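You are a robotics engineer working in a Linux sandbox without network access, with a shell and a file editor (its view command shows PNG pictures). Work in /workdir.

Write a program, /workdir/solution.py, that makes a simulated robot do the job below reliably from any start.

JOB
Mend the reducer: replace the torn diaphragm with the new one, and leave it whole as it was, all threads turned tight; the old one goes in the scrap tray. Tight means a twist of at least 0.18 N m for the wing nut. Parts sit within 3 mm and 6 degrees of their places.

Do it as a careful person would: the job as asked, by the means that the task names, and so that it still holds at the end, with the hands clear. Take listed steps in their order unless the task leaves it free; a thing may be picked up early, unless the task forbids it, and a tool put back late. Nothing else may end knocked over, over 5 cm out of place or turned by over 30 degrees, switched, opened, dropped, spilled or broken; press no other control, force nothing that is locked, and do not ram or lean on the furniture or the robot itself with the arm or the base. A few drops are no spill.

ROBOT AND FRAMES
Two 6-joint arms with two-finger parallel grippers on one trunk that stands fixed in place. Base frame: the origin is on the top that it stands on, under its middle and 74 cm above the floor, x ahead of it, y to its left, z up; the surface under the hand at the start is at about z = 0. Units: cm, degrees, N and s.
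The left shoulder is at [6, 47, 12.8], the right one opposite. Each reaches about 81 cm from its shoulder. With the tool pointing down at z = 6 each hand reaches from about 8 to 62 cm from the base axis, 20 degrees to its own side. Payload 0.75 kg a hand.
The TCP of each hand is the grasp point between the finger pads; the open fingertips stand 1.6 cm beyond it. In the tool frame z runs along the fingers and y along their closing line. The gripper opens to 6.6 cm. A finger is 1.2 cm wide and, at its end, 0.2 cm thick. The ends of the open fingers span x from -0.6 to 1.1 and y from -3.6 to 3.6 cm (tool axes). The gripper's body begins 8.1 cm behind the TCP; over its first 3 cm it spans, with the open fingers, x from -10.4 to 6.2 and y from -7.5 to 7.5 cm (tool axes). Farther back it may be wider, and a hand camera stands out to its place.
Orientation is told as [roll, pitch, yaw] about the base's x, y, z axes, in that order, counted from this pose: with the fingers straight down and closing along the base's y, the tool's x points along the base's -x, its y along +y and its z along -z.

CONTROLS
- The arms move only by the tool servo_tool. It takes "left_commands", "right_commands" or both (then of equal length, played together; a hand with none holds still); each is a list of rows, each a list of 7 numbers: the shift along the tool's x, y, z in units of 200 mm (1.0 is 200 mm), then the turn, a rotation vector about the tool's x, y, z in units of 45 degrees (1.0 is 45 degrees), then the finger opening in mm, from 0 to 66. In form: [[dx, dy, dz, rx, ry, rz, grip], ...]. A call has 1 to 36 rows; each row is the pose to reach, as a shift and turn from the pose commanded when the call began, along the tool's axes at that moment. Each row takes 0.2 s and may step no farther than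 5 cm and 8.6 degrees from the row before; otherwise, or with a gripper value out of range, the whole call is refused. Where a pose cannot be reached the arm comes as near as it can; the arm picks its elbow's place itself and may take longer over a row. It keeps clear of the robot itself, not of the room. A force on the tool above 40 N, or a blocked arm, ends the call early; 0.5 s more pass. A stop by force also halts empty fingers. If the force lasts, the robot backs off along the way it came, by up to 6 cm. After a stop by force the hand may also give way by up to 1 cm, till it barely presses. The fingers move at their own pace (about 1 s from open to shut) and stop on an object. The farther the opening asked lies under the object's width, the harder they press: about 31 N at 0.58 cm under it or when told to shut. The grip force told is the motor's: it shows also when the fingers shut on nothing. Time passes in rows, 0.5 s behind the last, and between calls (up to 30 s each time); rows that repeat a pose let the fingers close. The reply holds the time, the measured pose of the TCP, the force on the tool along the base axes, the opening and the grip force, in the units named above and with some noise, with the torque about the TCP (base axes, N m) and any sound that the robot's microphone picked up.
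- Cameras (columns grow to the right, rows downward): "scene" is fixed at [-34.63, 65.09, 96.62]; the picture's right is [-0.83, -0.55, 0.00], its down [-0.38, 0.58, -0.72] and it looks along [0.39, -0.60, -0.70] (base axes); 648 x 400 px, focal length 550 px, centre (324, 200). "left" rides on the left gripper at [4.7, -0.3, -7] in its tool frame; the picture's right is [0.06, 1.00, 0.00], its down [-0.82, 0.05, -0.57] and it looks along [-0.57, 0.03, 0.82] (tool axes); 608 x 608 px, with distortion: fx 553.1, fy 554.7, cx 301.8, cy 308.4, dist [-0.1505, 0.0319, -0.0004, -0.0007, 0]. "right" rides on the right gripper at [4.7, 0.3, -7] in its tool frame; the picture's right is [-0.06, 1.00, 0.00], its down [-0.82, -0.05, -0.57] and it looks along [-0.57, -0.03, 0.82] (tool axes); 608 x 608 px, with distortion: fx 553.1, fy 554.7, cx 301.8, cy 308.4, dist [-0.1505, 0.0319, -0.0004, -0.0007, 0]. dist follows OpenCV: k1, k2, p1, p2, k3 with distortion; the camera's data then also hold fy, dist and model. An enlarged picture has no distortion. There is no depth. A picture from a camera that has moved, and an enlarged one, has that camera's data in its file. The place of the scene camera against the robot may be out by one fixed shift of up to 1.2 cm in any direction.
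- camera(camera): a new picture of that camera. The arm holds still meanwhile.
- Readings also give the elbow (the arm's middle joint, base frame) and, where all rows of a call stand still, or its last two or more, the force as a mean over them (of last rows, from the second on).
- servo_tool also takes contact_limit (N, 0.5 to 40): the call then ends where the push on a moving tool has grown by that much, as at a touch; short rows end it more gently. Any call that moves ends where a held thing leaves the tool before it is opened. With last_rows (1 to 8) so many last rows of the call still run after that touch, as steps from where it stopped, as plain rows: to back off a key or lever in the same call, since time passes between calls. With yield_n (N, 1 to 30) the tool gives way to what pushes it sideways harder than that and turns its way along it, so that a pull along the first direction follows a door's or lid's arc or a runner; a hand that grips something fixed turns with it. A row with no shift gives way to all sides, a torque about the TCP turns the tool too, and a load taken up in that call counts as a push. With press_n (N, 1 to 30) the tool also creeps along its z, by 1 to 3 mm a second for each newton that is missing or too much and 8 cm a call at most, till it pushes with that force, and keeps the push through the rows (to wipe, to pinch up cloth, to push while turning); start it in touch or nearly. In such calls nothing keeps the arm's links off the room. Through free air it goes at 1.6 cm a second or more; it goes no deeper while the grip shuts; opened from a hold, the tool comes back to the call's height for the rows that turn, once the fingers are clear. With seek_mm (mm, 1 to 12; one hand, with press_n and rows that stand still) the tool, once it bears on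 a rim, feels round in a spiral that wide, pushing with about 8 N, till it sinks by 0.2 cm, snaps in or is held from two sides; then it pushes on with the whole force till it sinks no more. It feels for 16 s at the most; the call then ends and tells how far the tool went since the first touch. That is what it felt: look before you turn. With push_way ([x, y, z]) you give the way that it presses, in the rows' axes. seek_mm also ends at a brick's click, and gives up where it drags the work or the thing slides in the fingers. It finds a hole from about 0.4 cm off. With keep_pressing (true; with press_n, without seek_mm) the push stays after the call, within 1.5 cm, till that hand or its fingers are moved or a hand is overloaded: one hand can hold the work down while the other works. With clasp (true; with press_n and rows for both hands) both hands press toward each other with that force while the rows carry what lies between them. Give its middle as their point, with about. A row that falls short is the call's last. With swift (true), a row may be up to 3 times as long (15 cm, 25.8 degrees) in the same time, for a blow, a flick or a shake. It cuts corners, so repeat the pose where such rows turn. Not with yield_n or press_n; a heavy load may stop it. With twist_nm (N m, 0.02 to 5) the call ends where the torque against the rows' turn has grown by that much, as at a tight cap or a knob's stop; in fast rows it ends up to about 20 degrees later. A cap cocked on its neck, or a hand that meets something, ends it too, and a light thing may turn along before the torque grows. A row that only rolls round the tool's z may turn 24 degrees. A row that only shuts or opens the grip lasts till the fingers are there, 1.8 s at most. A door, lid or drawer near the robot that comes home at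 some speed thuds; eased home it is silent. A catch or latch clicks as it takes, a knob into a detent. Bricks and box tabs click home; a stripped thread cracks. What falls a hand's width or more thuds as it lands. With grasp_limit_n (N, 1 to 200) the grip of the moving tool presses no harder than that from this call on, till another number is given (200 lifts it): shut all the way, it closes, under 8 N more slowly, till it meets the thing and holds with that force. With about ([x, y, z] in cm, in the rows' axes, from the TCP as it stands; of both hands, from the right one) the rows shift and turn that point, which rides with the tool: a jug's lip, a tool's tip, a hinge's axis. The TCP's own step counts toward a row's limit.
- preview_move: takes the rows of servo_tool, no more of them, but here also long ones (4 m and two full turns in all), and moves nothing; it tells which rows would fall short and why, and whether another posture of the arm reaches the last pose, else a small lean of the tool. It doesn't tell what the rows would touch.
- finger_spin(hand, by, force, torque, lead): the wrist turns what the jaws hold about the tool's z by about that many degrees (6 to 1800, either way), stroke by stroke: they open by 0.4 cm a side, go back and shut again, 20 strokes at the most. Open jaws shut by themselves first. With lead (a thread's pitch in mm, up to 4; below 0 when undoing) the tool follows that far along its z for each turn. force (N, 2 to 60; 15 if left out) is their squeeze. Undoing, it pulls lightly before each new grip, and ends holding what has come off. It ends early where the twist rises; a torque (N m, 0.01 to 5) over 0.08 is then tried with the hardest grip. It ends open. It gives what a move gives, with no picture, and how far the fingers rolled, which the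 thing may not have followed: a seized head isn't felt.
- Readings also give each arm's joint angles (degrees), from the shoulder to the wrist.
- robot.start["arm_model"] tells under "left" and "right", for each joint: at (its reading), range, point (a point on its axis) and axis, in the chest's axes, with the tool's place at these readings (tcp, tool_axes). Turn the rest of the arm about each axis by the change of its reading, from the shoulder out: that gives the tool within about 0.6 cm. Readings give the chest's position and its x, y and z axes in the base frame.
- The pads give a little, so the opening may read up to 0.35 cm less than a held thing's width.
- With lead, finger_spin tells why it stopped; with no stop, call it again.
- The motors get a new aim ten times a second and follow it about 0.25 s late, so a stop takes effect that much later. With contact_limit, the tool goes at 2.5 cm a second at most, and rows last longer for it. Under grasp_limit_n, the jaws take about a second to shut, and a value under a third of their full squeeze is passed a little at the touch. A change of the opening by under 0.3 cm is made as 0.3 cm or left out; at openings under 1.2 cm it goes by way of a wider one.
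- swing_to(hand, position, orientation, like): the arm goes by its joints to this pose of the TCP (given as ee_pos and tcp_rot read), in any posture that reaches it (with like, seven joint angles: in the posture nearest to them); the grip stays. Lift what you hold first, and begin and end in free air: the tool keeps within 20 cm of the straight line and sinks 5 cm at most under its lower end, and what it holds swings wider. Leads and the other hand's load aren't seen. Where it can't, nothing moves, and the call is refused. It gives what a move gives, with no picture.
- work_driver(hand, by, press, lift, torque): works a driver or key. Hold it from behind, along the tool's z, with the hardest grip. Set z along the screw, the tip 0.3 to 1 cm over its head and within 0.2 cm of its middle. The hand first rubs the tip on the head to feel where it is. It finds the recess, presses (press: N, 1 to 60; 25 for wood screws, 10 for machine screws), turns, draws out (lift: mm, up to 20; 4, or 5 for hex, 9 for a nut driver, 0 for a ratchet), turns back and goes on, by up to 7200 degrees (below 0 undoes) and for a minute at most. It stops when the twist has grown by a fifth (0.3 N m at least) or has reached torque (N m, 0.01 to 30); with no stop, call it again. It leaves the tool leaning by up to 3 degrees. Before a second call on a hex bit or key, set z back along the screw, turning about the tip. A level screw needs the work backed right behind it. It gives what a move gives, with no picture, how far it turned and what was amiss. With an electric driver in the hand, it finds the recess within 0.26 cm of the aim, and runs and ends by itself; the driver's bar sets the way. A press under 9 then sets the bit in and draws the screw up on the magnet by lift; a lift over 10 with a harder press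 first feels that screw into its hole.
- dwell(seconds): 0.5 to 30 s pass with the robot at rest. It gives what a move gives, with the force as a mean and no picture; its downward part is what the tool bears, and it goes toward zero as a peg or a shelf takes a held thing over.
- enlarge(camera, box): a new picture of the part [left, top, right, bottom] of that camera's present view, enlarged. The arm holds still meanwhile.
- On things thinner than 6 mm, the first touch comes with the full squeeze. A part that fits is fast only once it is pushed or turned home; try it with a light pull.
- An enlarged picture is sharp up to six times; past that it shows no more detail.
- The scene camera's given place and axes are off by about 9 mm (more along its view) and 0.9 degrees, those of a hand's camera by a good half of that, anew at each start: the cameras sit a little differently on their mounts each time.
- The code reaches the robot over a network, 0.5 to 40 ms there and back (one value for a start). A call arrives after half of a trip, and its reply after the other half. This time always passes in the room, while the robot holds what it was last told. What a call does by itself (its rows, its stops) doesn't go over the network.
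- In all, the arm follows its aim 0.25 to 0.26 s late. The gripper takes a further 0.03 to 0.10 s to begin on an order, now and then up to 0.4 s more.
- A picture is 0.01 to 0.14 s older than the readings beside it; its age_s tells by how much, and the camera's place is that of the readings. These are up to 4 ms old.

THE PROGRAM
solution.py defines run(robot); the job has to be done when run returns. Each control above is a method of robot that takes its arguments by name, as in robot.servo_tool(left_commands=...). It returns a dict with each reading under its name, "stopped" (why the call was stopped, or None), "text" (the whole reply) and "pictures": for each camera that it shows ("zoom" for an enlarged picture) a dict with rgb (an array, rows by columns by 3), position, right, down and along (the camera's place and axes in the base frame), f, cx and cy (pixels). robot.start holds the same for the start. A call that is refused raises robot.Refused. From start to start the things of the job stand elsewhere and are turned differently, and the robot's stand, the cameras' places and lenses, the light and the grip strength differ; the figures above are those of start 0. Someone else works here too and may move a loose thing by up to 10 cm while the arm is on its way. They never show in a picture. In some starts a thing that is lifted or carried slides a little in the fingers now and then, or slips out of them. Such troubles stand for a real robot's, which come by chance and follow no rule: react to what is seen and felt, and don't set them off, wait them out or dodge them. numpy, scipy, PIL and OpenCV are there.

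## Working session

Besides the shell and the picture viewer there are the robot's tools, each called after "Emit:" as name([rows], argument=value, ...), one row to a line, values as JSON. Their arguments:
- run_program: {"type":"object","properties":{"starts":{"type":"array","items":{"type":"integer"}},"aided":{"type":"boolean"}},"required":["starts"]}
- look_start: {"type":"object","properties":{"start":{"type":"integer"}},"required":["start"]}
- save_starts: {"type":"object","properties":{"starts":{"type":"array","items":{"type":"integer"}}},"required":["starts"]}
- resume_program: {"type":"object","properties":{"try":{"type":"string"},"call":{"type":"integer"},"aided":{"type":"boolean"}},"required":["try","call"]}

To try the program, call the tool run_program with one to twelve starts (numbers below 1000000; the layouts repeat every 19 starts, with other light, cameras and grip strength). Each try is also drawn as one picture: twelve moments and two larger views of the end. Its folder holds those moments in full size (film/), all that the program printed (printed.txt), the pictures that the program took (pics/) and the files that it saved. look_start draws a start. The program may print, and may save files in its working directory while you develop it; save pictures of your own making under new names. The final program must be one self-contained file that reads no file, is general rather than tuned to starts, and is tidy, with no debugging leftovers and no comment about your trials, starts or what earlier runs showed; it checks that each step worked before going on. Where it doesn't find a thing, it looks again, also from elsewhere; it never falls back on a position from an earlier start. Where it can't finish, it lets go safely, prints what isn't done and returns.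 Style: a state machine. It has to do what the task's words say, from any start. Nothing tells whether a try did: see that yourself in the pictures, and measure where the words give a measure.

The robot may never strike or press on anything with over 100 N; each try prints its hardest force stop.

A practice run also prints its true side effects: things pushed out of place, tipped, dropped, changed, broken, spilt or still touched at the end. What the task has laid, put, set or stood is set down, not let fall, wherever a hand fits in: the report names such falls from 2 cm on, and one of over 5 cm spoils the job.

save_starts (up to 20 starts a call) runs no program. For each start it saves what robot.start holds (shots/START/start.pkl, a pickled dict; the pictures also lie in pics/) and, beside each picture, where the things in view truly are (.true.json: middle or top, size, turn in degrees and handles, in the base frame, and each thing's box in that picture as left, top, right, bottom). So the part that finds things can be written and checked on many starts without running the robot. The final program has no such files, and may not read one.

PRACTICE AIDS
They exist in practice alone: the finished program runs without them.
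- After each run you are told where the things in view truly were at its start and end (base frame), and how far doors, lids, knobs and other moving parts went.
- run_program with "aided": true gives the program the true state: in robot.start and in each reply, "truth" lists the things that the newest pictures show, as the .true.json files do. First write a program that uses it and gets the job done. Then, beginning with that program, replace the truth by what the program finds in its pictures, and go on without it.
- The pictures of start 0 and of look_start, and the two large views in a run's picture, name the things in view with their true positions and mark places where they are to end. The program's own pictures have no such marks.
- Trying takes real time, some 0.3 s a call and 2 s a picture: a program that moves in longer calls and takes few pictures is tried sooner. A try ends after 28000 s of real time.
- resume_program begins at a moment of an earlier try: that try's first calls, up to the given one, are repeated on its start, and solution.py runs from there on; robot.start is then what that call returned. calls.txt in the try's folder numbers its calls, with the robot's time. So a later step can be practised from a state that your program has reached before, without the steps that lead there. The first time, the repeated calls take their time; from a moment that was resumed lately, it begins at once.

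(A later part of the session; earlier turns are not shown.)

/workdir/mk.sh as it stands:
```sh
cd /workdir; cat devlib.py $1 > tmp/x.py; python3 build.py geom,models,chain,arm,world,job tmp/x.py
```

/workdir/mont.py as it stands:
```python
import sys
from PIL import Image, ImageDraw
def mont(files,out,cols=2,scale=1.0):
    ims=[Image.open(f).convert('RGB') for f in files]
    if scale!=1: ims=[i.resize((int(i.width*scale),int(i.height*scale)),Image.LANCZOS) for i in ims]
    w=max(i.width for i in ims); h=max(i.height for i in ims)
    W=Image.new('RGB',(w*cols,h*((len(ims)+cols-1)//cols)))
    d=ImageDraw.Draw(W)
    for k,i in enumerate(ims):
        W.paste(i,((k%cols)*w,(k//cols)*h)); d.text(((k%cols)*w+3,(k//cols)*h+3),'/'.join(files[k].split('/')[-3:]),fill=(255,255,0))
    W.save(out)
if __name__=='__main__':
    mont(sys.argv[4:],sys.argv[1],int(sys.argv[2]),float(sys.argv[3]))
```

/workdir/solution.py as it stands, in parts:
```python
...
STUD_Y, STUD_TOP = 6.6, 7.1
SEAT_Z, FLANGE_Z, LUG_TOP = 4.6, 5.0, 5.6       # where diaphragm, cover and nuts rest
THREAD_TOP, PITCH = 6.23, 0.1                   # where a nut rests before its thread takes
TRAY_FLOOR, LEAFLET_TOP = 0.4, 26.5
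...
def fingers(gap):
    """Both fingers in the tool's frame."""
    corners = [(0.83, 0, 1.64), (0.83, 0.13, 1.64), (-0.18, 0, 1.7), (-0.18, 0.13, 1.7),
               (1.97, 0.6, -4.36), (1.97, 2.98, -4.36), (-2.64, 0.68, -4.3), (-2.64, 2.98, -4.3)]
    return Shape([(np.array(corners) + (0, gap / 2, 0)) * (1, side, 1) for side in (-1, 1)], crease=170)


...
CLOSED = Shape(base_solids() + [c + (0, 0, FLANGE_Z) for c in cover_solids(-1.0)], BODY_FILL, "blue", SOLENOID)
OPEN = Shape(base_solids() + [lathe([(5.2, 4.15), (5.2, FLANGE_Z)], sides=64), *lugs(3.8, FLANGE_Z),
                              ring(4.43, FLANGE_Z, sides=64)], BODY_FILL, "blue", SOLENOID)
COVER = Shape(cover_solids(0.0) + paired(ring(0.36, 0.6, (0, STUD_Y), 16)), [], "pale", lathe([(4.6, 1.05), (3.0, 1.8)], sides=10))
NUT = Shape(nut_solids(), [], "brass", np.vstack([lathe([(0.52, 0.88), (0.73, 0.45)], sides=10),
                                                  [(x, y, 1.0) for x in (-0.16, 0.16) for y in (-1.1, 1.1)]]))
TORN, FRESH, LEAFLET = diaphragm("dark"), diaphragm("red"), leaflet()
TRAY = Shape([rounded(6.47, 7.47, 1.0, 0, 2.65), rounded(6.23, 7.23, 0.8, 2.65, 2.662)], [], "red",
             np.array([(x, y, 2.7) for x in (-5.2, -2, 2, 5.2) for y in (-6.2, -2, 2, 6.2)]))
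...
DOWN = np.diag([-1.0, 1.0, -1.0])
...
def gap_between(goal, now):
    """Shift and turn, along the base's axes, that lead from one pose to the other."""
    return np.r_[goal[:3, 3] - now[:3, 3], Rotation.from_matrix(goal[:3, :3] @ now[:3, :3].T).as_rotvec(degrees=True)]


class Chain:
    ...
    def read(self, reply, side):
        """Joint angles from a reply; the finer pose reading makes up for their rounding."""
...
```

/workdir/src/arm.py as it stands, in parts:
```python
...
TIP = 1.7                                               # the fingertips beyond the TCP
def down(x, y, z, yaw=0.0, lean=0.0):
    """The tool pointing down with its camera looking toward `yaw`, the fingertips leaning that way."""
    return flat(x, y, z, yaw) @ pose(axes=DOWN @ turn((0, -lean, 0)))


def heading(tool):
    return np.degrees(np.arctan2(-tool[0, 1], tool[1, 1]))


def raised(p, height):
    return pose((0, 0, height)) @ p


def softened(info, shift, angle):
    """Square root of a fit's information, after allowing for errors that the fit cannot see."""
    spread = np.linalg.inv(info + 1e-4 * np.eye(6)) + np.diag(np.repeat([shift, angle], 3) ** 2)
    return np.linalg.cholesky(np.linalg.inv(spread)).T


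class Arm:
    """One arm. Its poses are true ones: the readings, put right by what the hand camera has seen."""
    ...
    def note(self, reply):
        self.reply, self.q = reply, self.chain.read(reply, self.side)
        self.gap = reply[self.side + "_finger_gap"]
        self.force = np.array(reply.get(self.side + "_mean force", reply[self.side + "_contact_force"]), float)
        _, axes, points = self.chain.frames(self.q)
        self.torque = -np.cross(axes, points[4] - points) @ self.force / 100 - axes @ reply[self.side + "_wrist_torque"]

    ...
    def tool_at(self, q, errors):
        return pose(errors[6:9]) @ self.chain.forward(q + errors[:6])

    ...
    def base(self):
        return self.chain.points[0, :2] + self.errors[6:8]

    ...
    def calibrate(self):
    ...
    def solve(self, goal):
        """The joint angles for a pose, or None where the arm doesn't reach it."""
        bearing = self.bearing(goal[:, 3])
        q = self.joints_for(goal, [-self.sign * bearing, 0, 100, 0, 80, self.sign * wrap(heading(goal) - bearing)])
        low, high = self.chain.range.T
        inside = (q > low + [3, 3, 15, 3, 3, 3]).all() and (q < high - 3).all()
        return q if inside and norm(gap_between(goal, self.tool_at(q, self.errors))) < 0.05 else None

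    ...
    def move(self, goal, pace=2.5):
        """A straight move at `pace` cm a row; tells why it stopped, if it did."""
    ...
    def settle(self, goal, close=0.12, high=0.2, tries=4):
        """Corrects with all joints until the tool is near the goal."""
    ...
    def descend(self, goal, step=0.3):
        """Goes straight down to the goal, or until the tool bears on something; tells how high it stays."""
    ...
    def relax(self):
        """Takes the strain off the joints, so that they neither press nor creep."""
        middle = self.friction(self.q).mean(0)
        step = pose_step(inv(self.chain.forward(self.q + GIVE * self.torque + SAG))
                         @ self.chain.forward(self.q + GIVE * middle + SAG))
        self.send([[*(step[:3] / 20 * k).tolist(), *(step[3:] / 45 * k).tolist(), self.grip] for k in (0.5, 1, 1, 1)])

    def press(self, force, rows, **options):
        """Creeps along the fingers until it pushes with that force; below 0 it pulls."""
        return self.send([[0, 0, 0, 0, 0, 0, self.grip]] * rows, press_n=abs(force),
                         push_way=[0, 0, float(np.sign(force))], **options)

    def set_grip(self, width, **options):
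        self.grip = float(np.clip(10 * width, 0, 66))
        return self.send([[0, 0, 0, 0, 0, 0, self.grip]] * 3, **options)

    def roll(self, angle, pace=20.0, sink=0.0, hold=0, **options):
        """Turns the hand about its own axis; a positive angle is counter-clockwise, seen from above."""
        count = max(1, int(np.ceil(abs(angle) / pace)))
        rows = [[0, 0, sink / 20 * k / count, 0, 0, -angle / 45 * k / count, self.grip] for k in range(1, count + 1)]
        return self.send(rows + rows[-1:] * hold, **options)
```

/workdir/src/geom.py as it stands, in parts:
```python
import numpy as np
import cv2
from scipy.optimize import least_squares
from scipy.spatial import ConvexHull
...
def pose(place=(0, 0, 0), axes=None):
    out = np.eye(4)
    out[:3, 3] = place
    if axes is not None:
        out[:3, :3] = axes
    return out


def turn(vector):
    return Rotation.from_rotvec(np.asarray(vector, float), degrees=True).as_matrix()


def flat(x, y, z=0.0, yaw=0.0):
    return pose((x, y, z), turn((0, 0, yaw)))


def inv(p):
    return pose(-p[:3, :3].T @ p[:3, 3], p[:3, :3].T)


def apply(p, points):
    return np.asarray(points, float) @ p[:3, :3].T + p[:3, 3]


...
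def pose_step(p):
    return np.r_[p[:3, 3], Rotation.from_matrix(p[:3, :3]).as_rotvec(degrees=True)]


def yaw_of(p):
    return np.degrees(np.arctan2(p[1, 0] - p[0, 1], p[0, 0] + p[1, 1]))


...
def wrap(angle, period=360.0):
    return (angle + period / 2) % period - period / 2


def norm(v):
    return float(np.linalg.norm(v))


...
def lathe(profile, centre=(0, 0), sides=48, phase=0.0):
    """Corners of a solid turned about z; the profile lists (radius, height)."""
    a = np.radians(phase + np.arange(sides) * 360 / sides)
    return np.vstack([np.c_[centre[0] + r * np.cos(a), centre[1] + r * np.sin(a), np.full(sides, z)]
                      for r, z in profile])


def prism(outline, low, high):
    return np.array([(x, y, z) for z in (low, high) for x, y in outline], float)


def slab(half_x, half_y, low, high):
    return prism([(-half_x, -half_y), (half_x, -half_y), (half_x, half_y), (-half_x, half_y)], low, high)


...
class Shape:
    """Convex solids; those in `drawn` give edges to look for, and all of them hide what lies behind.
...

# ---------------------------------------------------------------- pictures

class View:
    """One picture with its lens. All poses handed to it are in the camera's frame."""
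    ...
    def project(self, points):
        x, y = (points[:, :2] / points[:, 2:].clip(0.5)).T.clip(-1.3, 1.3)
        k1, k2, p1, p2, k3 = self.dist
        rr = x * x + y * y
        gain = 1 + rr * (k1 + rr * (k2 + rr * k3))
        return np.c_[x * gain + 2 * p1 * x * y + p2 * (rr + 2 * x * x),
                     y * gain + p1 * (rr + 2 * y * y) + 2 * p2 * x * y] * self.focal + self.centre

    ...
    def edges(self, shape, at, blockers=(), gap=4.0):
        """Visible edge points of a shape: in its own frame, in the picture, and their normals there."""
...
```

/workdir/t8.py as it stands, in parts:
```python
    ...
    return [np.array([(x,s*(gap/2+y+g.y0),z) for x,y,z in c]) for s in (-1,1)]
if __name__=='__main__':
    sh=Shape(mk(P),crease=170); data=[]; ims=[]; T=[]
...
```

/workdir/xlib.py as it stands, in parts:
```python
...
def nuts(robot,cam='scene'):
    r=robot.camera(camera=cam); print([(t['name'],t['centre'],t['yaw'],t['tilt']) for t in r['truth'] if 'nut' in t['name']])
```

View /workdir/tmp/sv6.png

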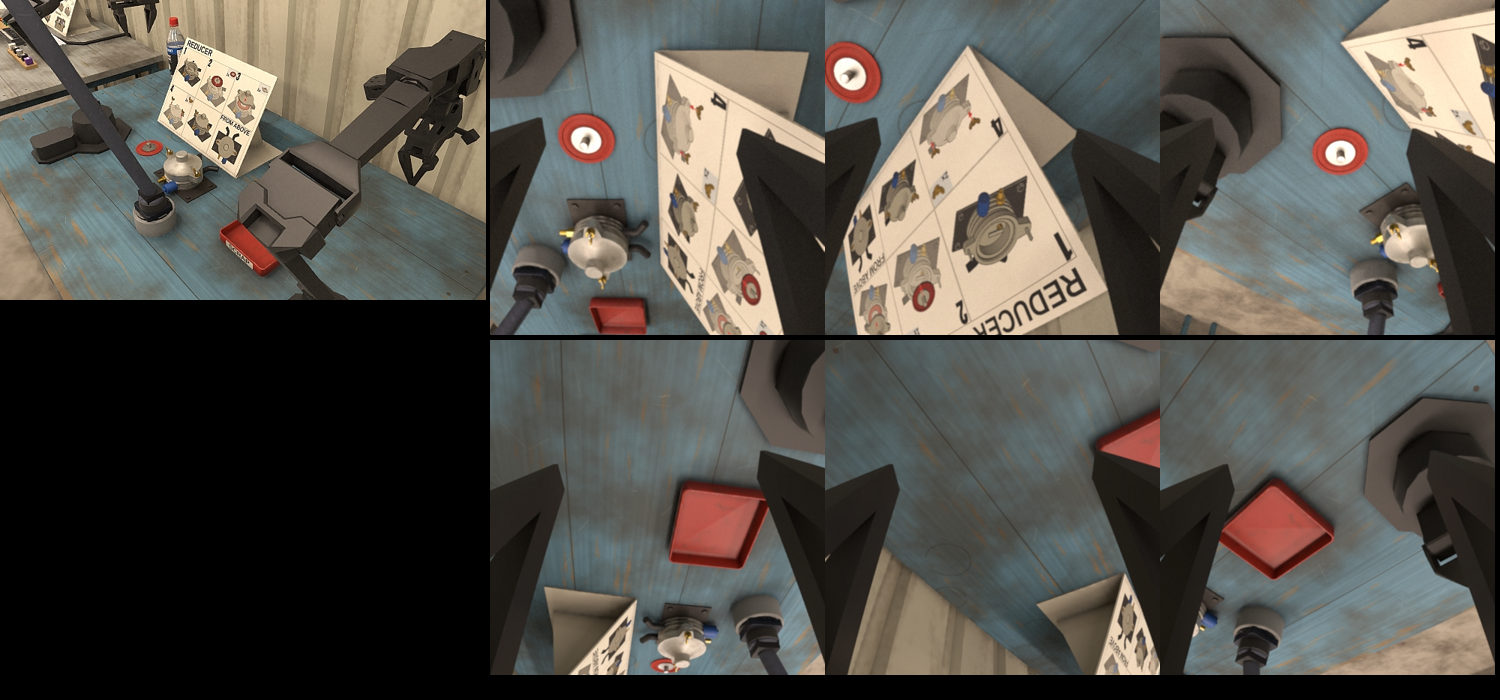

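```bash
cd /workdir; python3 mont.py tmp/m.png 4 0.55 runs/027_start0/d027_hold.jpg runs/027_start0/d032_sight.jpg runs/027_start0/d038_hold.jpg runs/027_start0/d045_sight.jpg
```

```text
(no output)
```

View /workdir/tmp/m.png

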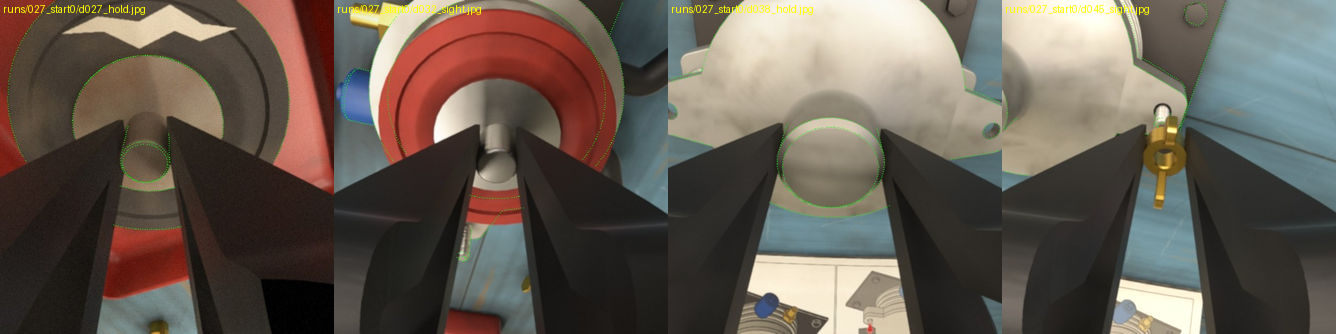

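```bash
cd /workdir; cat > src/world.py <<'E'
from arm import *

# ---------------------------------------------------------------- the bench and what stands on it

CLEAR_Z = 31.0      # a hand this high passes over everything on the table

MAST = Shape([], [lathe([(5.0, 0), (5.0, 6), (3.5, 11)], sides=12),
                  np.vstack([lathe([(2.8, 10)], sides=8), lathe([(2.8, 60)], (-14, 0), 8)])])
LEAFLET_BULK = Shape([], [np.vstack([slab(9.65, 21, 0, 0.1), slab(0.1, 21, LEAFLET_TOP - 0.1, LEAFLET_TOP) + (5, 0, 0)])])
REDUCER_BULK = Shape([], [slab(5, 8.5, 0, 0.8), lathe([(5.2, 0), (5.2, 5.6)], sides=16), slab(1.1, 7.5, 4, 5.6),
                          prism([(-7.3, -3.4), (-7.3, 3), (9, -5), (9, 5)], 0, 3.4)])
HAND = np.array([(x, s * y, z) for s in (-1, 1) for x, y, z in [
    (3, 7.5, -8.1), (-3, 7.5, -8.1), (-10.4, 3, -8.1), (-10.4, 3, -15), (6.2, 3, -8.1), (5, 1.5, -6),
    (4, 4, -20), (-4, 4, -20), (2, 5.5, -4.3), (-2.6, 5.5, -4.3), (1.4, 3.8, -1.3), (-1.4, 3.8, -1.3), (0.3, 2.3, 1.7)]])


class Trouble(Exception):
    """A step went wrong in a way that another try may mend."""


class Thing:
    """A loose part, and how the fingers take it: by a width, with their tips at a height, turned by an angle."""

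    def __init__(self, name, shape, radius, height, period=None, width=0.0, tips=0.0, turned=0.0):
        self.name, self.shape, self.radius, self.height = name, shape, radius, height
        self.period = period        # the turn after which it looks the same; None if it is round
        self.width, self.tips, self.turned = width, tips, turned
        self.at = None              # where it was last seen
        self.lost = True


class Nut(Thing):
    def __init__(self, side):
        super().__init__("wing nut", NUT, 1.7, 1.7, 180, 1.3, 0.35, 90)
        self.stud = flat(0, side * STUD_Y)      # on the reducer
        self.stage = "fast"                     # then "off", "started", "down" and "tight"
        self.strokes = 0                        # half turns made in this stage


def upright(p, z=None):
    return flat(p[0, 3], p[1, 3], p[2, 3] if z is None else z, yaw_of(p))


def apart(a, b):
    return norm(a[:2, 3] - b[:2, 3])


def distance_to(shape, at, points):
    """About how far the nearest of the points is from a shape."""
    own = apply(inv(at), points)
    return min((own @ planes[:, :3].T + planes[:, 3]).max(1).min() for planes in shape.planes)


class Bench:
    """What is known of the table, and the choice of poses that keep clear of it all."""

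    def __init__(self):
        self.reducer = self.leaflet = None
        self.nuts = [Nut(1), Nut(-1)]
        self.cover = Thing("cover", COVER, 7.6, 4.2, 180, 3.15, 2.7)
        self.torn = Thing("torn diaphragm", TORN, 4.2, 2.1, None, 1.1, 0.95)
        self.fresh = Thing("new diaphragm", FRESH, 4.2, 2.1, None, 1.1, 0.95)
        self.tray = Thing("scrap tray", TRAY, 9.9, 2.8, 180)
        self.things = [*self.nuts, self.cover, self.torn, self.fresh, self.tray]
        self.opened = False

    def place_reducer(self, at):
        self.reducer = at
        for thing, own in ((self.cover, flat(0, 0, FLANGE_Z)), (self.torn, flat(0, 0, SEAT_Z)),
                           *((nut, raised(nut.stud, LUG_TOP)) for nut in self.nuts)):
            thing.at, thing.lost = at @ own, False

    def on_reducer(self, at):
        return apart(at, self.reducer) < 8 and at[2, 3] > 3

    def in_tray(self, thing):
        x, y, z = (inv(self.tray.at) @ thing.at)[:3, 3]
        return abs(x) + thing.radius < 6.6 and abs(y) + thing.radius < 7.6 and z < TRAY_FLOOR + 0.8

    def risk(self, arm, tool):
        """A cost that grows as the hand, or what it holds, nears the leaflet, the mast or the reducer."""
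        if self.leaflet is None:
            return max(0.0, CLEAR_Z - 2 - tool[2, 3]) ** 2
        hand = both = apply(tool, HAND)
        if arm.held is not None:
            both = np.vstack([hand, apply(tool @ arm.hold, lathe([(arm.held.radius, 0)], sides=10))])
        return (max(0.0, 5.0 - distance_to(LEAFLET_BULK, self.leaflet, both)) ** 2
                + max(0.0, 4.0 - distance_to(MAST, pose(arm.errors[6:9]), both)) ** 2
                + 30 * max(0.0, 0.3 - distance_to(REDUCER_BULK, self.reducer, hand)) ** 2)

    def cost(self, arm, tools):
        """How hard it is for the arm to take all these poses; infinite if it can't."""
        total = 0.0
        for tool in tools:
            q = arm.solve(tool)
            if q is None:
                return np.inf
            total += (self.risk(arm, tool) + (max(0.0, 55 - q[2]) / 15) ** 2 + (max(0.0, q[2] - 150) / 8) ** 2
                      + (q[5] / 170) ** 4)
        return total

    def choose(self, arm, options):
        """The poses of the best among (own cost, poses)."""
        best, chosen = np.inf, None
        for own, tools in sorted(options, key=lambda option: option[0]):
            total = own + self.cost(arm, tools) if own < best else np.inf
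            if total < best:
                best, chosen = total, tools
        if chosen is None:
            raise Trouble(f"a place is out of the {arm.side} hand's reach")
        return chosen

    def viewpoint(self, arm, target, distance, yaw):
        """A pose from which the hand camera has the target in the free part of its picture."""
        ahead = apply(arm.built_mount, np.array([0, -0.16, 0.987]) * distance)
        options = []
        for change in range(-180, 180, 15):
            for lean in (0, 15, 30):
                tool = down(0, 0, 0, yaw + change, lean)
                options.append(((change / 40) ** 2 + lean / 5, [pose(target - tool[:3, :3] @ ahead) @ tool]))
        return self.choose(arm, options)[0]

    def top_between(self, a, b, radius, skip=None):
        """The height of the tallest thing within `radius` of the line between two places."""
        a, way = a[:2, 3], b[:2, 3] - a[:2, 3]
        tops = [] if self.reducer is None else [(self.reducer, 8.6, STUD_TOP)]
        for thing in self.things:
            if thing is not skip and thing.at is not None:
                sizes = [(1.6, thing.height), (thing.radius, 2.3)] if thing is self.cover else [(thing.radius, thing.height)]
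                tops += [(thing.at, size, thing.at[2, 3] + height) for size, height in sizes]
        near = [top for at, size, top in tops
                if norm(a + way * np.clip((at[:2, 3] - a) @ way / max(way @ way, 1e-6), 0, 1) - at[:2, 3]) < size + radius]
        return max(near, default=0.0)

    def route(self, arm, goal):
        """Poses that lead to the goal: up, across and down, over the low things and round the tall ones."""
        start, thing, end = arm.tool, arm.held, arm.solve(goal)
        if end is None:
            raise Trouble(f"a place is out of the {arm.side} hand's reach")
        if apart(start, goal) < 1.0 and abs(wrap(heading(goal) - heading(start))) < 10:
            return [goal]
        below, radius = (arm.hold[2, 3] + 1.2, max(thing.radius + 1.5, 4.0)) if thing else (TIP + 1.5, 5.0)
        turns = [arm.tool_at(q, arm.errors)[:3, :3] for q in np.linspace(arm.q, end, 9)]
        way = goal[:3, 3] - start[:3, 3]
        aside = np.array([-way[1], way[0], 0]) / max(norm(way[:2]), 1e-6)
        best, chosen = np.inf, [goal]
        for lift, bend in itertools.product((0, 7, 14, 21), (0, 6, -6, 12, -12)):
            if abs(bend) / 4 + lift / 3 >= best:
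                continue
            middle = pose(start[:3, 3] + way / 2 + bend * aside, turns[4])
            height = below + lift + max(self.top_between(p, middle, radius, thing) for p in (start, goal))
            a, b = (raised(p, height - p[2, 3]) if p[2, 3] < height - 0.4 else p for p in (start, goal))
            middle[2, 3] = (a[2, 3] + b[2, 3]) / 2
            places = np.vstack([np.linspace(a[:3, 3], middle[:3, 3], 5)[1:], np.linspace(middle[:3, 3], b[:3, 3], 5)[1:-1]])
            total = abs(bend) / 4 + lift / 3 + max(self.risk(arm, pose(*pair)) for pair in zip(places, turns[1:]))
            corners = [a] * (a is not start) + [middle] * (bend != 0) + [b] * (b is not goal) + [goal]
            if total < best and all(arm.solve(p) is not None for p in (middle, *corners)):
                best, chosen = total, corners
        if best == np.inf:
            raise Trouble(f"the {arm.side} hand finds no clear way")
        return chosen

    def free_spot(self, arm):
        """The tool's pose over a bare place on the table, near the reducer, for setting down what it holds."""
        thing = arm.held
        others = [(t.at[:2, 3], t.radius + 10 * t.lost) for t in self.things if t is not thing and t.at is not None]
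        others += [(arm.base, 14.0), (arm.base - (12, 0), 10.0), (arm.errors[6:8], 5.5)]
        ranked = []
        for x, y in itertools.product(np.arange(-4.0, 44.0, 2.0), np.arange(-60.0, 4.0, 2.0)):
            place = np.array([[arm.base[0] + x, arm.base[1] + arm.sign * y, 0.5]])
            room = min(*(norm(place[0, :2] - middle) - size for middle, size in others),
                       distance_to(REDUCER_BULK, self.reducer, place),
                       distance_to(LEAFLET_BULK, self.leaflet, place) - 2) - thing.radius
            if room > 1.5:
                reach = np.hypot(x, y)
                ranked.append((max(0.0, 5.5 - room) ** 2 + norm(place[0, :2] - self.reducer[:2, 3]) / 6
                               + max(0.0, reach - 42) / 4 + max(0.0, 22 - reach) / 2, *place[0, :2]))
        options = [(own, [down(x, y, thing.tips + TIP, arm.bearing((x, y)) + change)])
                   for own, x, y in sorted(ranked)[:25] for change in (-90, -45, 0, 45, 90)]
        return self.choose(arm, options)[0]
E
cat > src/hand.py <<'E'
from world import *

# ---------------------------------------------------------------- what a hand can do

SWEEP = 240         # degrees of the wrist's range that are used over a nut
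RUN_TIPS = 6.6      # the fingertips' height while they run a nut: opened there, they clear the dome


def yaw_above(tool, low):
    """The tool's yaw, counted within the sweep that begins at `low`."""
    return low + SWEEP / 2 + wrap(heading(tool) - low - SWEEP / 2)


def grasp_pose(thing, at, yaw, lean=0.0):
    """The tool's pose with its fingertips at the thing's place for them."""
    tool = down(0, 0, 0, yaw, lean)
    return pose(apply(upright(at), (0, 0, thing.tips)) - apply(tool, (0, 0, TIP))) @ tool


class Hand(Arm):
    """An arm at the bench: it gets about, finds things, takes them and sets them down, and works the nuts."""

    def __init__(self, robot, side, bench):
        super().__init__(robot, side)
        self.bench = bench

    # -- getting about

    def go(self, goal, pace=2.5):
        for slack in (1.5, 2.5):
            stopped = self.move(goal, pace)
            self.check_hold()
            if stopped and "left the tool" not in stopped:
                raise Trouble(f"the {self.side} hand: {stopped}")
            if not stopped and norm(gap_between(goal, self.tool)[:3]) < slack:
                return
        raise Trouble(f"the {self.side} hand doesn't get to its place")

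    def travel(self, goal):
        for corner in self.bench.route(self, goal):
            self.go(corner, 2.5 if apart(corner, self.tool) > 1 else 1.5)

    def withdraw(self):
        """Up and back toward the shoulder, away from whatever stands ahead."""
        way = self.base - self.tool[:2, 3]
        way *= np.clip(norm(way) - 20, 0, 12) / norm(way)
        self.go(pose((*way, CLEAR_Z - self.tool[2, 3])) @ self.tool)

    def park(self, look=105):
        """Out of the way, high up, with the camera turned by `look` toward the middle of the table."""
        goal = down(self.base[0] + 20, self.base[1], CLEAR_Z, -self.sign * look)
        if norm(gap_between(goal, self.tool)) > 6:
            self.grip = 66.0 if self.held is None else self.grip
            self.travel(goal)

    def face(self, target, distance, yaw):
        """Takes a picture of a point from about that distance and yaw."""
        self.grip = 66.0 if self.held is None else self.grip
        self.travel(self.bench.viewpoint(self, target, distance, yaw))
        return self.look()

    # -- seeing

    def blockers(self, skip=(), fixed=()):
        """What may hide things from the hand camera, in that camera's frame."""
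        back = inv(self.camera)
        out = [(fingers(self.gap + 0.1 * (self.held is not None)), inv(self.mount))]
        for thing in self.bench.things:
            if thing is self.held and thing not in skip:
                out.append((thing.shape, inv(self.mount) @ self.hold))
            elif thing not in skip and not thing.lost and thing is not self.bench.tray:
                out.append((thing.shape, back @ thing.at))
        return out + [(shape, back @ at) for shape, at in fixed if at is not None]

    def sight(self, view, wide=False):
        """The reducer's pose as this picture has it, or None; what is seen also goes into the calibration."""
        bench = self.bench
        shape, inside = (OPEN, [bench.torn]) if bench.opened else (CLOSED, [bench.torn, bench.cover])
        blockers = self.blockers([thing for thing in inside if thing is not self.held], [(LEAFLET, bench.leaflet)])
        guess = inv(self.camera) @ bench.reducer
        if wide:
            guesses = [pose(axes=turn((pitch, 0, 0))) @ guess @ flat(0, 0, 0, yaw)
                       for pitch in range(-6, 7, 3) for yaw in range(-12, 13, 4)]
            fit = view.search(shape, guesses, 150, [2, 2, 2, 5, 5, 8], blockers[:1], 2, 8)
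        else:
            fit = view.search(shape, [guess], 24, [0.3, 0.3, 0.3, 0.7, 0.7, 0.7], blockers, 2, 2)
        log('sight', self.side, fit, pose_step(inv(bench.reducer) @ self.camera @ fit.at)); dump(view, [(shape, fit.at)] + blockers, 'sight')
        if fit.score < 0.45 or fit.count < 120:
            return None
        self.sightings.append((self.q, fit.at, softened(fit.info, 0.05, 0.15), bench.reducer))
        self.calibrate()
        return self.camera @ fit.at

    def learn_errors(self):
        """Looks at the reducer from high up and then from several sides, to learn how the readings are off."""
        middle = apply(self.bench.reducer, (0, 0, 5))
        self.sightings, self.errors = [], np.zeros(15)
        self.park()
        self.look()
        for change, distance in ((0, 42), (0, 28), (45, 19), (-45, 19), (90, 21), (-90, 21), (0, 17), (20, 30), (-20, 23)):
            self.sight(self.face(middle, distance, self.bearing(middle) + change), wide=len(self.sightings) < 3)
            if len(self.sightings) >= 7 or (distance < 25 and not self.sightings):
                break
        log('errors', self.errors, self.finger_fit)
        if len(self.sightings) < 5 or self.finger_fit is None:
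            self.sightings = []
            raise Trouble(f"the {self.side} camera doesn't make out the reducer")

    def spot(self, thing, view, around, radius):
        """Looks for a thing within `radius` of a pose, and notes where it is; tells whether it is seen."""
        bench, back = self.bench, inv(self.camera)
        steps = np.arange(-(radius // 4), radius // 4 + 1) * 4.0
        yaws = (0,) if thing.period is None or radius < 1 else range(0, thing.period, 12)
        guesses = [back @ pose((x, y, 0)) @ around @ flat(0, 0, 0, yaw) for x in steps for y in steps for yaw in yaws]
        guesses = [g for g in guesses if g[2, 3] > 3 and view.inside(view.project(g[None, :3, 3]), -60)[0]]
        if not guesses:
            return False
        window = min(radius, 2.6) * view.focal[0] / min(g[2, 3] for g in guesses)
        blockers = self.blockers([thing], [(LEAFLET, bench.leaflet), (OPEN, None if bench.on_reducer(around) else bench.reducer)])
        fit = view.search(thing.shape, guesses, window, [1, 1, 0.04, 0.3, 0.3, 10], blockers, 2)
        at = self.camera @ fit.at
        log('spot', thing.name, fit, pose_step(at)); dump(view, [(thing.shape, fit.at)] + blockers, 'spot')
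        if fit.merit < (0.3 if radius < 1 else 0.38) or fit.count < 40:
            return False
        if thing.period:
            at = at @ flat(0, 0, 0, thing.period * round(wrap(yaw_of(around) - yaw_of(at)) / thing.period))
        thing.at, thing.lost = at, False
        return True

    def find(self, thing):
        """Finds a thing where it was last seen or, by wider looks from other sides, near there."""
        last, near = upright(thing.at), 15 + 1.3 * thing.radius
        if self.spot(thing, self.face(last[:3, 3], near, heading(self.tool)), last, 6):
            return
        for change in (0, 120, 120):
            if self.spot(thing, self.face(last[:3, 3], 34, heading(self.tool) + change), last, 12):
                seen = upright(thing.at)
                if self.spot(thing, self.face(seen[:3, 3], near, heading(self.tool)), seen, 3):
                    return
        thing.at, thing.lost = last, True
        raise Trouble(f"the {thing.name} isn't found")

    def measure_hold(self, view):
        """Where the held thing sits in the fingers."""
        thing, guess = self.held, inv(self.mount) @ self.hold
        yaws = (0,) if thing.period is None else (0, -20, -10, 10, 20) if thing.radius < 2 else (0, -5, 5)
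        blockers, tilt = self.blockers(self.bench.things), 2.5 if thing.radius < 2 else 5.0
        fit = view.search(thing.shape, [guess @ flat(0, 0, z, yaw) for yaw in yaws for z in (0, -0.4)], 40,
                          [0.4, 0.4, 0.4, tilt, tilt, 10], blockers, 2, 6)
        log('hold', thing.name, fit, pose_step(pose(axes=DOWN) @ self.mount @ fit.at), self.gap); dump(view, [(thing.shape, fit.at)] + blockers, 'hold')
        if fit.score < 0.4:
            raise Trouble(f"the {thing.name} isn't made out in the fingers")
        self.hold = self.mount @ fit.at

    # -- taking and setting down

    def check_hold(self):
        thing = self.held
        if thing is not None and self.gap < 0.1:
            thing.at, thing.lost, self.held = upright(self.tool @ self.hold, 0.0), True, None
            raise Trouble(f"the {thing.name} slipped out of the fingers")

    def plan_grasp(self, thing, goal=None):
        """A yaw and lean that serve to take the thing and, if a goal is given, to set it down there."""
        if thing.period is None:
            ways = [(self.bearing(thing.at[:, 3]) + change, lean) for change in range(-165, 166, 15) for lean in (0, 12, 24)]
        else:
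            ways = [(yaw_of(thing.at) + thing.turned + change, 0) for change in (0, 180)]
        options = []
        for yaw, lean in ways:
            tools = [grasp_pose(thing, thing.at, yaw, lean)]
            if goal is not None:
                there = yaw + yaw_of(goal) - yaw_of(thing.at) if thing.period else self.bearing(goal[:, 3])
                tools.append(grasp_pose(thing, goal, there, lean))
            options.append((lean / 4 + abs(wrap(yaw - heading(self.tool))) / 200, tools + [raised(t, 3.5) for t in tools]))
        tool = self.bench.choose(self, options)[0]
        return heading(tool), np.degrees(np.arcsin(-tool[2, 0]))

    def lower(self, goal, start=1.6, step=0.4):
        """Comes down onto a pose from just above it; tells how far short it stays."""
        self.go(raised(goal, start), 1.0)
        self.settle(raised(goal, start), 0.2, 0.5)
        short = self.descend(goal, step)
        self.check_hold()
        return short

    def take(self, thing, goal=None):
        if self.held is thing:
            return
        self.find(thing)
        yaw, lean = self.plan_grasp(thing, goal)
        self.grip = 10 * (thing.width + 2.2)
        self.travel(raised(grasp_pose(thing, thing.at, yaw, lean), 3.5))
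        before = upright(thing.at)
        if not self.spot(thing, self.look(), before, 0.9):
            raise Trouble(f"the {thing.name} is no longer where it was")
        tool = grasp_pose(thing, thing.at, yaw + wrap(yaw_of(thing.at) - yaw_of(before)) * bool(thing.period), lean)
        if self.lower(tool, 1.9) > 0.35:
            raise Trouble(f"the fingers don't get down to the {thing.name}")
        self.relax()
        self.set_grip(0)
        if abs(self.gap - thing.width) > 0.35:
            raise Trouble(f"the fingers didn't shut on the {thing.name}")
        self.held, self.hold = thing, inv(self.tool) @ thing.at
        self.go(raised(tool, STUD_TOP + 1.1 - thing.at[2, 3] if self.bench.on_reducer(thing.at) else 1.5), 0.4)
        self.measure_hold(self.look())

    def release(self, width=None):
        """Opens the fingers and draws them straight up."""
        thing, tool = self.held, self.tool
        self.relax()
        if thing is not None:
            thing.at, self.held = tool @ self.hold, None
        self.set_grip(width or thing.width + 1.0)
        self.go(raised(tool, 3.5), 0.8)

    def tool_for(self, at, yaw=None):
        """The tool's pose that brings the held thing to a pose; with a yaw for the tool, the thing's own is free."""
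        tool = at @ inv(self.hold)
        return tool if yaw is None else at @ flat(0, 0, 0, yaw - heading(tool)) @ inv(self.hold)

    def set_down(self, at, yaw):
        thing = self.held
        self.travel(raised(self.tool_for(at, yaw), 1.8))
        self.measure_hold(self.look())
        short = self.lower(self.tool_for(raised(at, -0.35), yaw)) - 0.35
        log('set down', thing.name, short, self.force)
        if short > 0.5:
            raise Trouble(f"the {thing.name} meets something on its way down")
        self.release()
        thing.at = upright(thing.at, at[2, 3])

    def put_aside(self):
        tool = self.bench.free_spot(self)
        self.set_down(flat(*tool[:2, 3]), heading(tool))

    def fit_on(self, seat, entry, yaw=None):
        """Brings the held thing down onto a seat (a pose on the reducer), whose guide begins at the height `entry`."""
        bench, thing, depth = self.bench, self.held, entry - seat[2, 3]
        for attempt, twist in enumerate((0, 0, 0.8, -0.8, 1.6, -1.6)):
            self.travel(raised(self.tool_for(bench.reducer @ seat, yaw), depth + 1.5))
            view = self.look()
            self.measure_hold(view)
            reducer = self.sight(view) if thing is bench.fresh else None
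            at = upright((bench.reducer if reducer is None else reducer) @ seat) @ flat(0, 0, 0, twist)
            short = self.lower(raised(self.tool_for(at, yaw), depth - 0.3), 1.6, 0.3)
            log('entry', short, pose_step(inv(at) @ self.tool @ self.hold), self.force)
            self.press(4.0, 8 + int(8 * depth), **({"seek_mm": 3} if attempt and short > 0.15 else {}))
            self.check_hold()
            log('pressed', pose_step(inv(at) @ self.tool @ self.hold), self.force, self.reply['stopped'])
            self.measure_hold(self.look())
            log('seen', pose_step(inv(at) @ self.tool @ self.hold))
            if (self.tool @ self.hold)[2, 3] - at[2, 3] < min(0.5 * depth, 0.45):
                return
            self.relax()
            self.go(raised(self.tool, 1.5), 0.4)
        raise Trouble(f"the {thing.name} doesn't go into its place")

    # -- the nuts

    def sweep_start(self, nut):
        """The yaw at which the hand's sweep over a stud begins."""
        x, y = (self.bench.reducer @ nut.stud)[:2, 3]
        bearing = self.bearing((x, y))
        risks = {turned: self.bench.risk(self, down(x, y, RUN_TIPS + TIP, bearing + turned)) for turned in range(-165, 166, 15)}
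        return bearing + min(range(-165, -74, 15),
                             key=lambda low: sum(risks[low + k] for k in range(0, SWEEP + 1, 15)) + abs(low + 120) / 100)

    def read_nut(self, nut):
        """Looks at a nut on its stud, and notes how it stands there."""
        bench, view = self.bench, self.look()
        reducer = None if bench.opened else self.sight(view)
        stud = (bench.reducer if reducer is None else reducer) @ nut.stud
        back, blockers = inv(self.camera) @ stud, self.blockers([nut], [(OPEN, bench.reducer)])
        guesses = [back @ flat(0, 0, z, yaw) for z in (LUG_TOP, 5.9, THREAD_TOP) for yaw in range(0, 180, 12)]
        fit = view.search(NUT, guesses, 16, [0.06, 0.06, 0.3, 1, 1, 10], blockers, 2)
        seen = inv(back) @ fit.at
        log('nut', fit, pose_step(seen)); dump(view, [(NUT, fit.at)] + blockers, 'nut')
        if fit.merit < 0.38 or norm(seen[:2, 3]) > 0.35:
            raise Trouble("a wing nut isn't seen on its stud")
        nut.at = upright(stud @ seen)

    def straddle(self, nut, way, tips):
        """Sets the open fingers down on both sides of a nut's hub, with room to turn it that way."""
        self.low = self.sweep_start(nut)
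        first = self.low + 5 if way > 0 else self.low + SWEEP - 185
        self.grip = 22.0
        for _ in range(3):
            before = yaw_of(nut.at)
            yaw = first + (before + 90 - first) % 180
            self.travel(down(*(self.bench.reducer @ nut.stud)[:2, 3], 8.6 + TIP, yaw))
            self.read_nut(nut)
            change = wrap(yaw_of(nut.at) - before, 180)
            if abs(change) < 12:
                break
        if self.lower(down(*nut.at[:2, 3], tips + TIP, yaw + change), 1.9) > 0.3:
            raise Trouble("the fingers don't get down beside a wing nut")
        self.relax()

    def stroke(self, end, pace, twist, **options):
        """Shuts on the wings, or on the hub if that is high enough, and turns on to a yaw; True if the twist ends it."""
        self.set_grip(0.8)
        if self.gap > 1.7:
            raise Trouble("the fingers shut on a wing nut's tips")
        for _ in range(3):
            stopped = self.roll(self.low + end - yaw_above(self.tool, self.low), pace, twist_nm=twist, **options)
            log('stroke', round(yaw_above(self.tool, self.low)), self.tool[:3, 3], self.reply[self.side + '_wrist_torque'][2], self.gap, stopped)
            if not stopped or "left the tool" not in stopped:
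                return bool(stopped)
        return False

    def go_back(self, nut, way):
        """Lets go of the wings and stands ready beside them half a turn earlier, if the wrist has room for that."""
        yaw = yaw_above(self.tool, self.low) - way * (0 if self.gap > 1.1 else 12)
        nut.at = flat(*nut.at[:3, 3], yaw - 90)
        self.set_grip(2.2)
        tool = down(*nut.at[:2, 3], RUN_TIPS + TIP, yaw)
        if not self.settle(tool, 0.17, 0.2, 6) and self.tool[2, 3] < tool[2, 3] - 0.25:
            raise Trouble("the hand doesn't keep its place over a wing nut")
        if self.low - 10 < yaw - way * 180 < self.low + SWEEP + 10:
            self.set_grip(4.1)
            if self.roll(yaw - way * 180 - yaw_above(self.tool, self.low)):
                raise Trouble("the fingers meet something beside a wing nut")

    def comes_off(self):
        """Tries a nut with a light pull on its hub."""
        self.set_grip(0)
        before = self.tool[2, 3]
        self.press(-3.0, 12)
        log('pull', self.tool[2, 3] - before, self.force, self.gap)
        if self.tool[2, 3] > before + 0.2 and self.gap > 1.05:
            return True
        self.relax()
        return False

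    def undo(self, nut):
        """Runs a nut up its stud and lifts it off."""
        self.straddle(nut, 1, RUN_TIPS if nut.strokes > 2 else LUG_TOP + nut.tips)
        self.set_grip(0)
        self.roll(50, 7.0, twist_nm=0.6)
        for _ in range(22):
            self.go_back(nut, 1)
            if self.stroke(SWEEP - 20, 12.0, 0.3):
                self.stroke(20, 12.0, 0.3)
                self.stroke(SWEEP - 10, 12.0, 0.3)
            nut.strokes += 1
            tool = self.tool
            if nut.strokes > (THREAD_TOP - LUG_TOP) / (PITCH / 2) - 2 and self.gap > 1.1 and self.comes_off():
                self.held, self.hold = nut, inv(tool) @ flat(*nut.at[:2, 3], THREAD_TOP, heading(tool) - 90)
                self.go(raised(tool, 2.0), 0.4)
                return self.measure_hold(self.look())
        raise Trouble("a wing nut doesn't come off")

    def run_down(self, nut):
        """Turns a nut down its stud until the twist grows."""
        self.straddle(nut, -1, RUN_TIPS)
        for _ in range(22):
            nut.strokes += 1
            if self.stroke(20, 12.0 if nut.strokes < 11 else 7.0, 0.15):
                nut.at = flat(*nut.at[:3, 3], heading(self.tool) - 78)
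                return self.release(2.2)
            self.go_back(nut, -1)
        raise Trouble("a wing nut doesn't run down its thread")

    def tighten(self, nut):
        """Turns a seated nut in small steps; tells whether the twist came well above what counts as tight."""
        self.straddle(nut, -1, LUG_TOP + nut.tips)
        self.set_grip(0)
        twists = []
        while len(twists) < 50 and yaw_above(self.tool, self.low) > self.low - 10 and not self.roll(-3.0, hold=1):
            twists.append(self.reply[self.side + "_wrist_torque"][2])
            log('tighten', round(heading(self.tool), 1), twists[-1], self.gap, self.force, self.tool[:3, 3], self.reply.get('sound'), self.reply['stopped'])
            if len(twists) > 2 and min(twists[-2:]) > FIRM_TWIST:
                break
        nut.at = flat(*nut.at[:3, 3], heading(self.tool) - 70)
        self.release(2.2)
        return len(twists) > 2 and min(twists[-2:]) > FIRM_TWIST
E
cat > src/job.py <<'E'
from hand import *

# ---------------------------------------------------------------- the job, as a state machine


class State(enum.Enum):
    """Each state is run by the method of its name, which returns the next state."""

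    CLEAR_VIEW = "clear the view of the table"
    SURVEY = "find the reducer and its leaflet"
    SEARCH = "find the loose things"
    UNDO_NUTS = "take off the wing nuts"
    LIFT_COVER = "lift off the cover"
    SCRAP_TORN = "put the torn diaphragm in the scrap tray"
    SEAT_NEW = "seat the new diaphragm"
    REFIT_COVER = "put the cover back"
    START_NUTS = "put the wing nuts on their studs"
    RUN_NUTS = "run the wing nuts down"
    TIGHTEN_NUTS = "turn the wing nuts tight"
    FINISH = "take the hands away"
    RECOVER = "get clear after a trouble"
    GIVE_UP = "let go and stop"


class Job:
    TRIES = 6       # troubles that one state may meet

    def __init__(self, robot):
        self.robot, self.bench = robot, Bench()
        self.hands = [Hand(robot, side, self.bench) for side in ("left", "right")]
        self.pending = State.CLEAR_VIEW         # the step to go on with after a recovery or a search
        self.troubles = collections.Counter()

    def run(self):
        state = State.CLEAR_VIEW
        while state is not None:
            if state not in (State.SEARCH, State.RECOVER, State.GIVE_UP):
                self.pending = state
            log('=====', state.name); STAGE[0] = state.name
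            try:
                state = getattr(self, state.name.lower())()
            except (Trouble, self.robot.Refused) as trouble:
                print(f"Trouble in the step '{state.value}': {trouble}")
                log('TROUBLE', trouble)
                self.troubles[self.pending] += 1
                state = State.RECOVER if self.troubles[self.pending] <= self.TRIES else State.GIVE_UP

    # -- helpers

    def call(self, at, thing=None, goal=None):
        """The hand for work at a place: the nearer one that can do it. The other one gets out of the way."""
        def unfit(hand):
            try:
                return thing is not None and hand.held is not thing and hand.plan_grasp(thing, goal) is None
            except Trouble:
                return True

        chosen, other = sorted(self.hands, key=lambda hand: (
            hand.held is None, unfit(hand), norm(at[:2, 3] - hand.base) - 2 * hand.sign))
        other.park()
        if not chosen.sightings:
            chosen.learn_errors()
        return chosen

    def outlooks(self):
        """Pictures of the table with their camera's pose and what blocks them: the scene, then from the hands held high."""
        for hand in self.hands:
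            hand.park()
        scene = View(self.robot.camera(camera="scene")["pictures"]["scene"])
        yield scene, scene.told, []
        for look in (105, 70, 140):
            for hand in self.hands:
                hand.park(look)
                yield hand.look(), hand.camera, [(fingers(hand.gap), inv(hand.mount))]

    def scan(self, shape, yaws, least, step=12):
        """Places on the table where a shape seems to stand, from one outlook after the other."""
        bench = self.bench
        known = [(MAST, np.eye(4)), (OPEN if bench.opened else CLOSED, bench.reducer), (LEAFLET, bench.leaflet)]
        known += [(thing.shape, thing.at) for thing in bench.things if not thing.lost]
        for view, camera, blockers in self.outlooks():
            back = inv(camera)
            guesses = [back @ flat(x, y, 0, yaw) for x in range(0, 66, step) for y in range(-48, 49, step) for yaw in yaws]
            guesses = [g for g in guesses if g[2, 3] > 20 and view.inside(view.project(g[None, :3, 3]), -20)[0]]
            blockers += [(other, back @ at) for other, at in known if at is not None]
            window = 0.65 * step * view.focal[0] / min(g[2, 3] for g in guesses)
            fit = view.search(shape, guesses, window, [3, 3, 0.1, 0.3, 0.3, 10], blockers, {FRESH: 1, NUT: 1, LEAFLET: 3}.get(shape, 2), 12)
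            log('scan', fit, fit.merit, pose_step(camera @ fit.at)); dump(view, [(shape, fit.at)] + blockers, 'scan')
            if fit.merit > least:
                yield upright(camera @ fit.at, 0.0)

    # -- the states

    def clear_view(self):
        for hand in self.hands:
            hand.withdraw()
        return State.SURVEY

    def survey(self):
        bench = self.bench
        for at in self.scan(CLOSED, range(0, 360, 15), 0.36):
            bench.place_reducer(at)
            bench.leaflet = next(self.scan(LEAFLET, range(-48, 49, 8), 0.35), None)
            if bench.leaflet is None:
                break
            self.call(bench.reducer)
            self.pending = State.UNDO_NUTS
            return State.SEARCH
        raise Trouble("the reducer or its leaflet isn't found")

    def search(self):
        for thing in self.bench.things:
            if thing.lost:
                yaws = range(0, thing.period or 1, 15)
                for thing.at in itertools.chain([thing.at] * (thing.at is not None), self.scan(thing.shape, yaws, 0.33)):
                    with contextlib.suppress(Trouble):
                        self.call(thing.at).find(thing)
                        break
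                else:
                    raise Trouble(f"the {thing.name} isn't found anywhere")
        return self.pending

    def undo_nuts(self):
        bench = self.bench
        for nut in bench.nuts:
            if nut.stage == "fast":
                hand = self.call(bench.reducer @ nut.stud)
                if hand.held is None and bench.on_reducer(nut.at):
                    hand.undo(nut)
                if hand.held is nut:
                    hand.put_aside()
                nut.stage, nut.strokes = "off", 0
        return State.LIFT_COVER

    def lift_cover(self):
        bench, cover = self.bench, self.bench.cover
        hand = self.call(cover.at, cover)
        if hand.held is cover or bench.on_reducer(cover.at):
            hand.take(cover)
            bench.opened = True
            hand.put_aside()
        return State.SCRAP_TORN

    def scrap_torn(self):
        bench, torn = self.bench, self.bench.torn
        if not bench.in_tray(torn):
            hand = self.call(bench.tray.at, torn, raised(bench.tray.at, TRAY_FLOOR))
            if hand.held is None:
                hand.find(bench.tray)
            floor = upright(bench.tray.at, TRAY_FLOOR)
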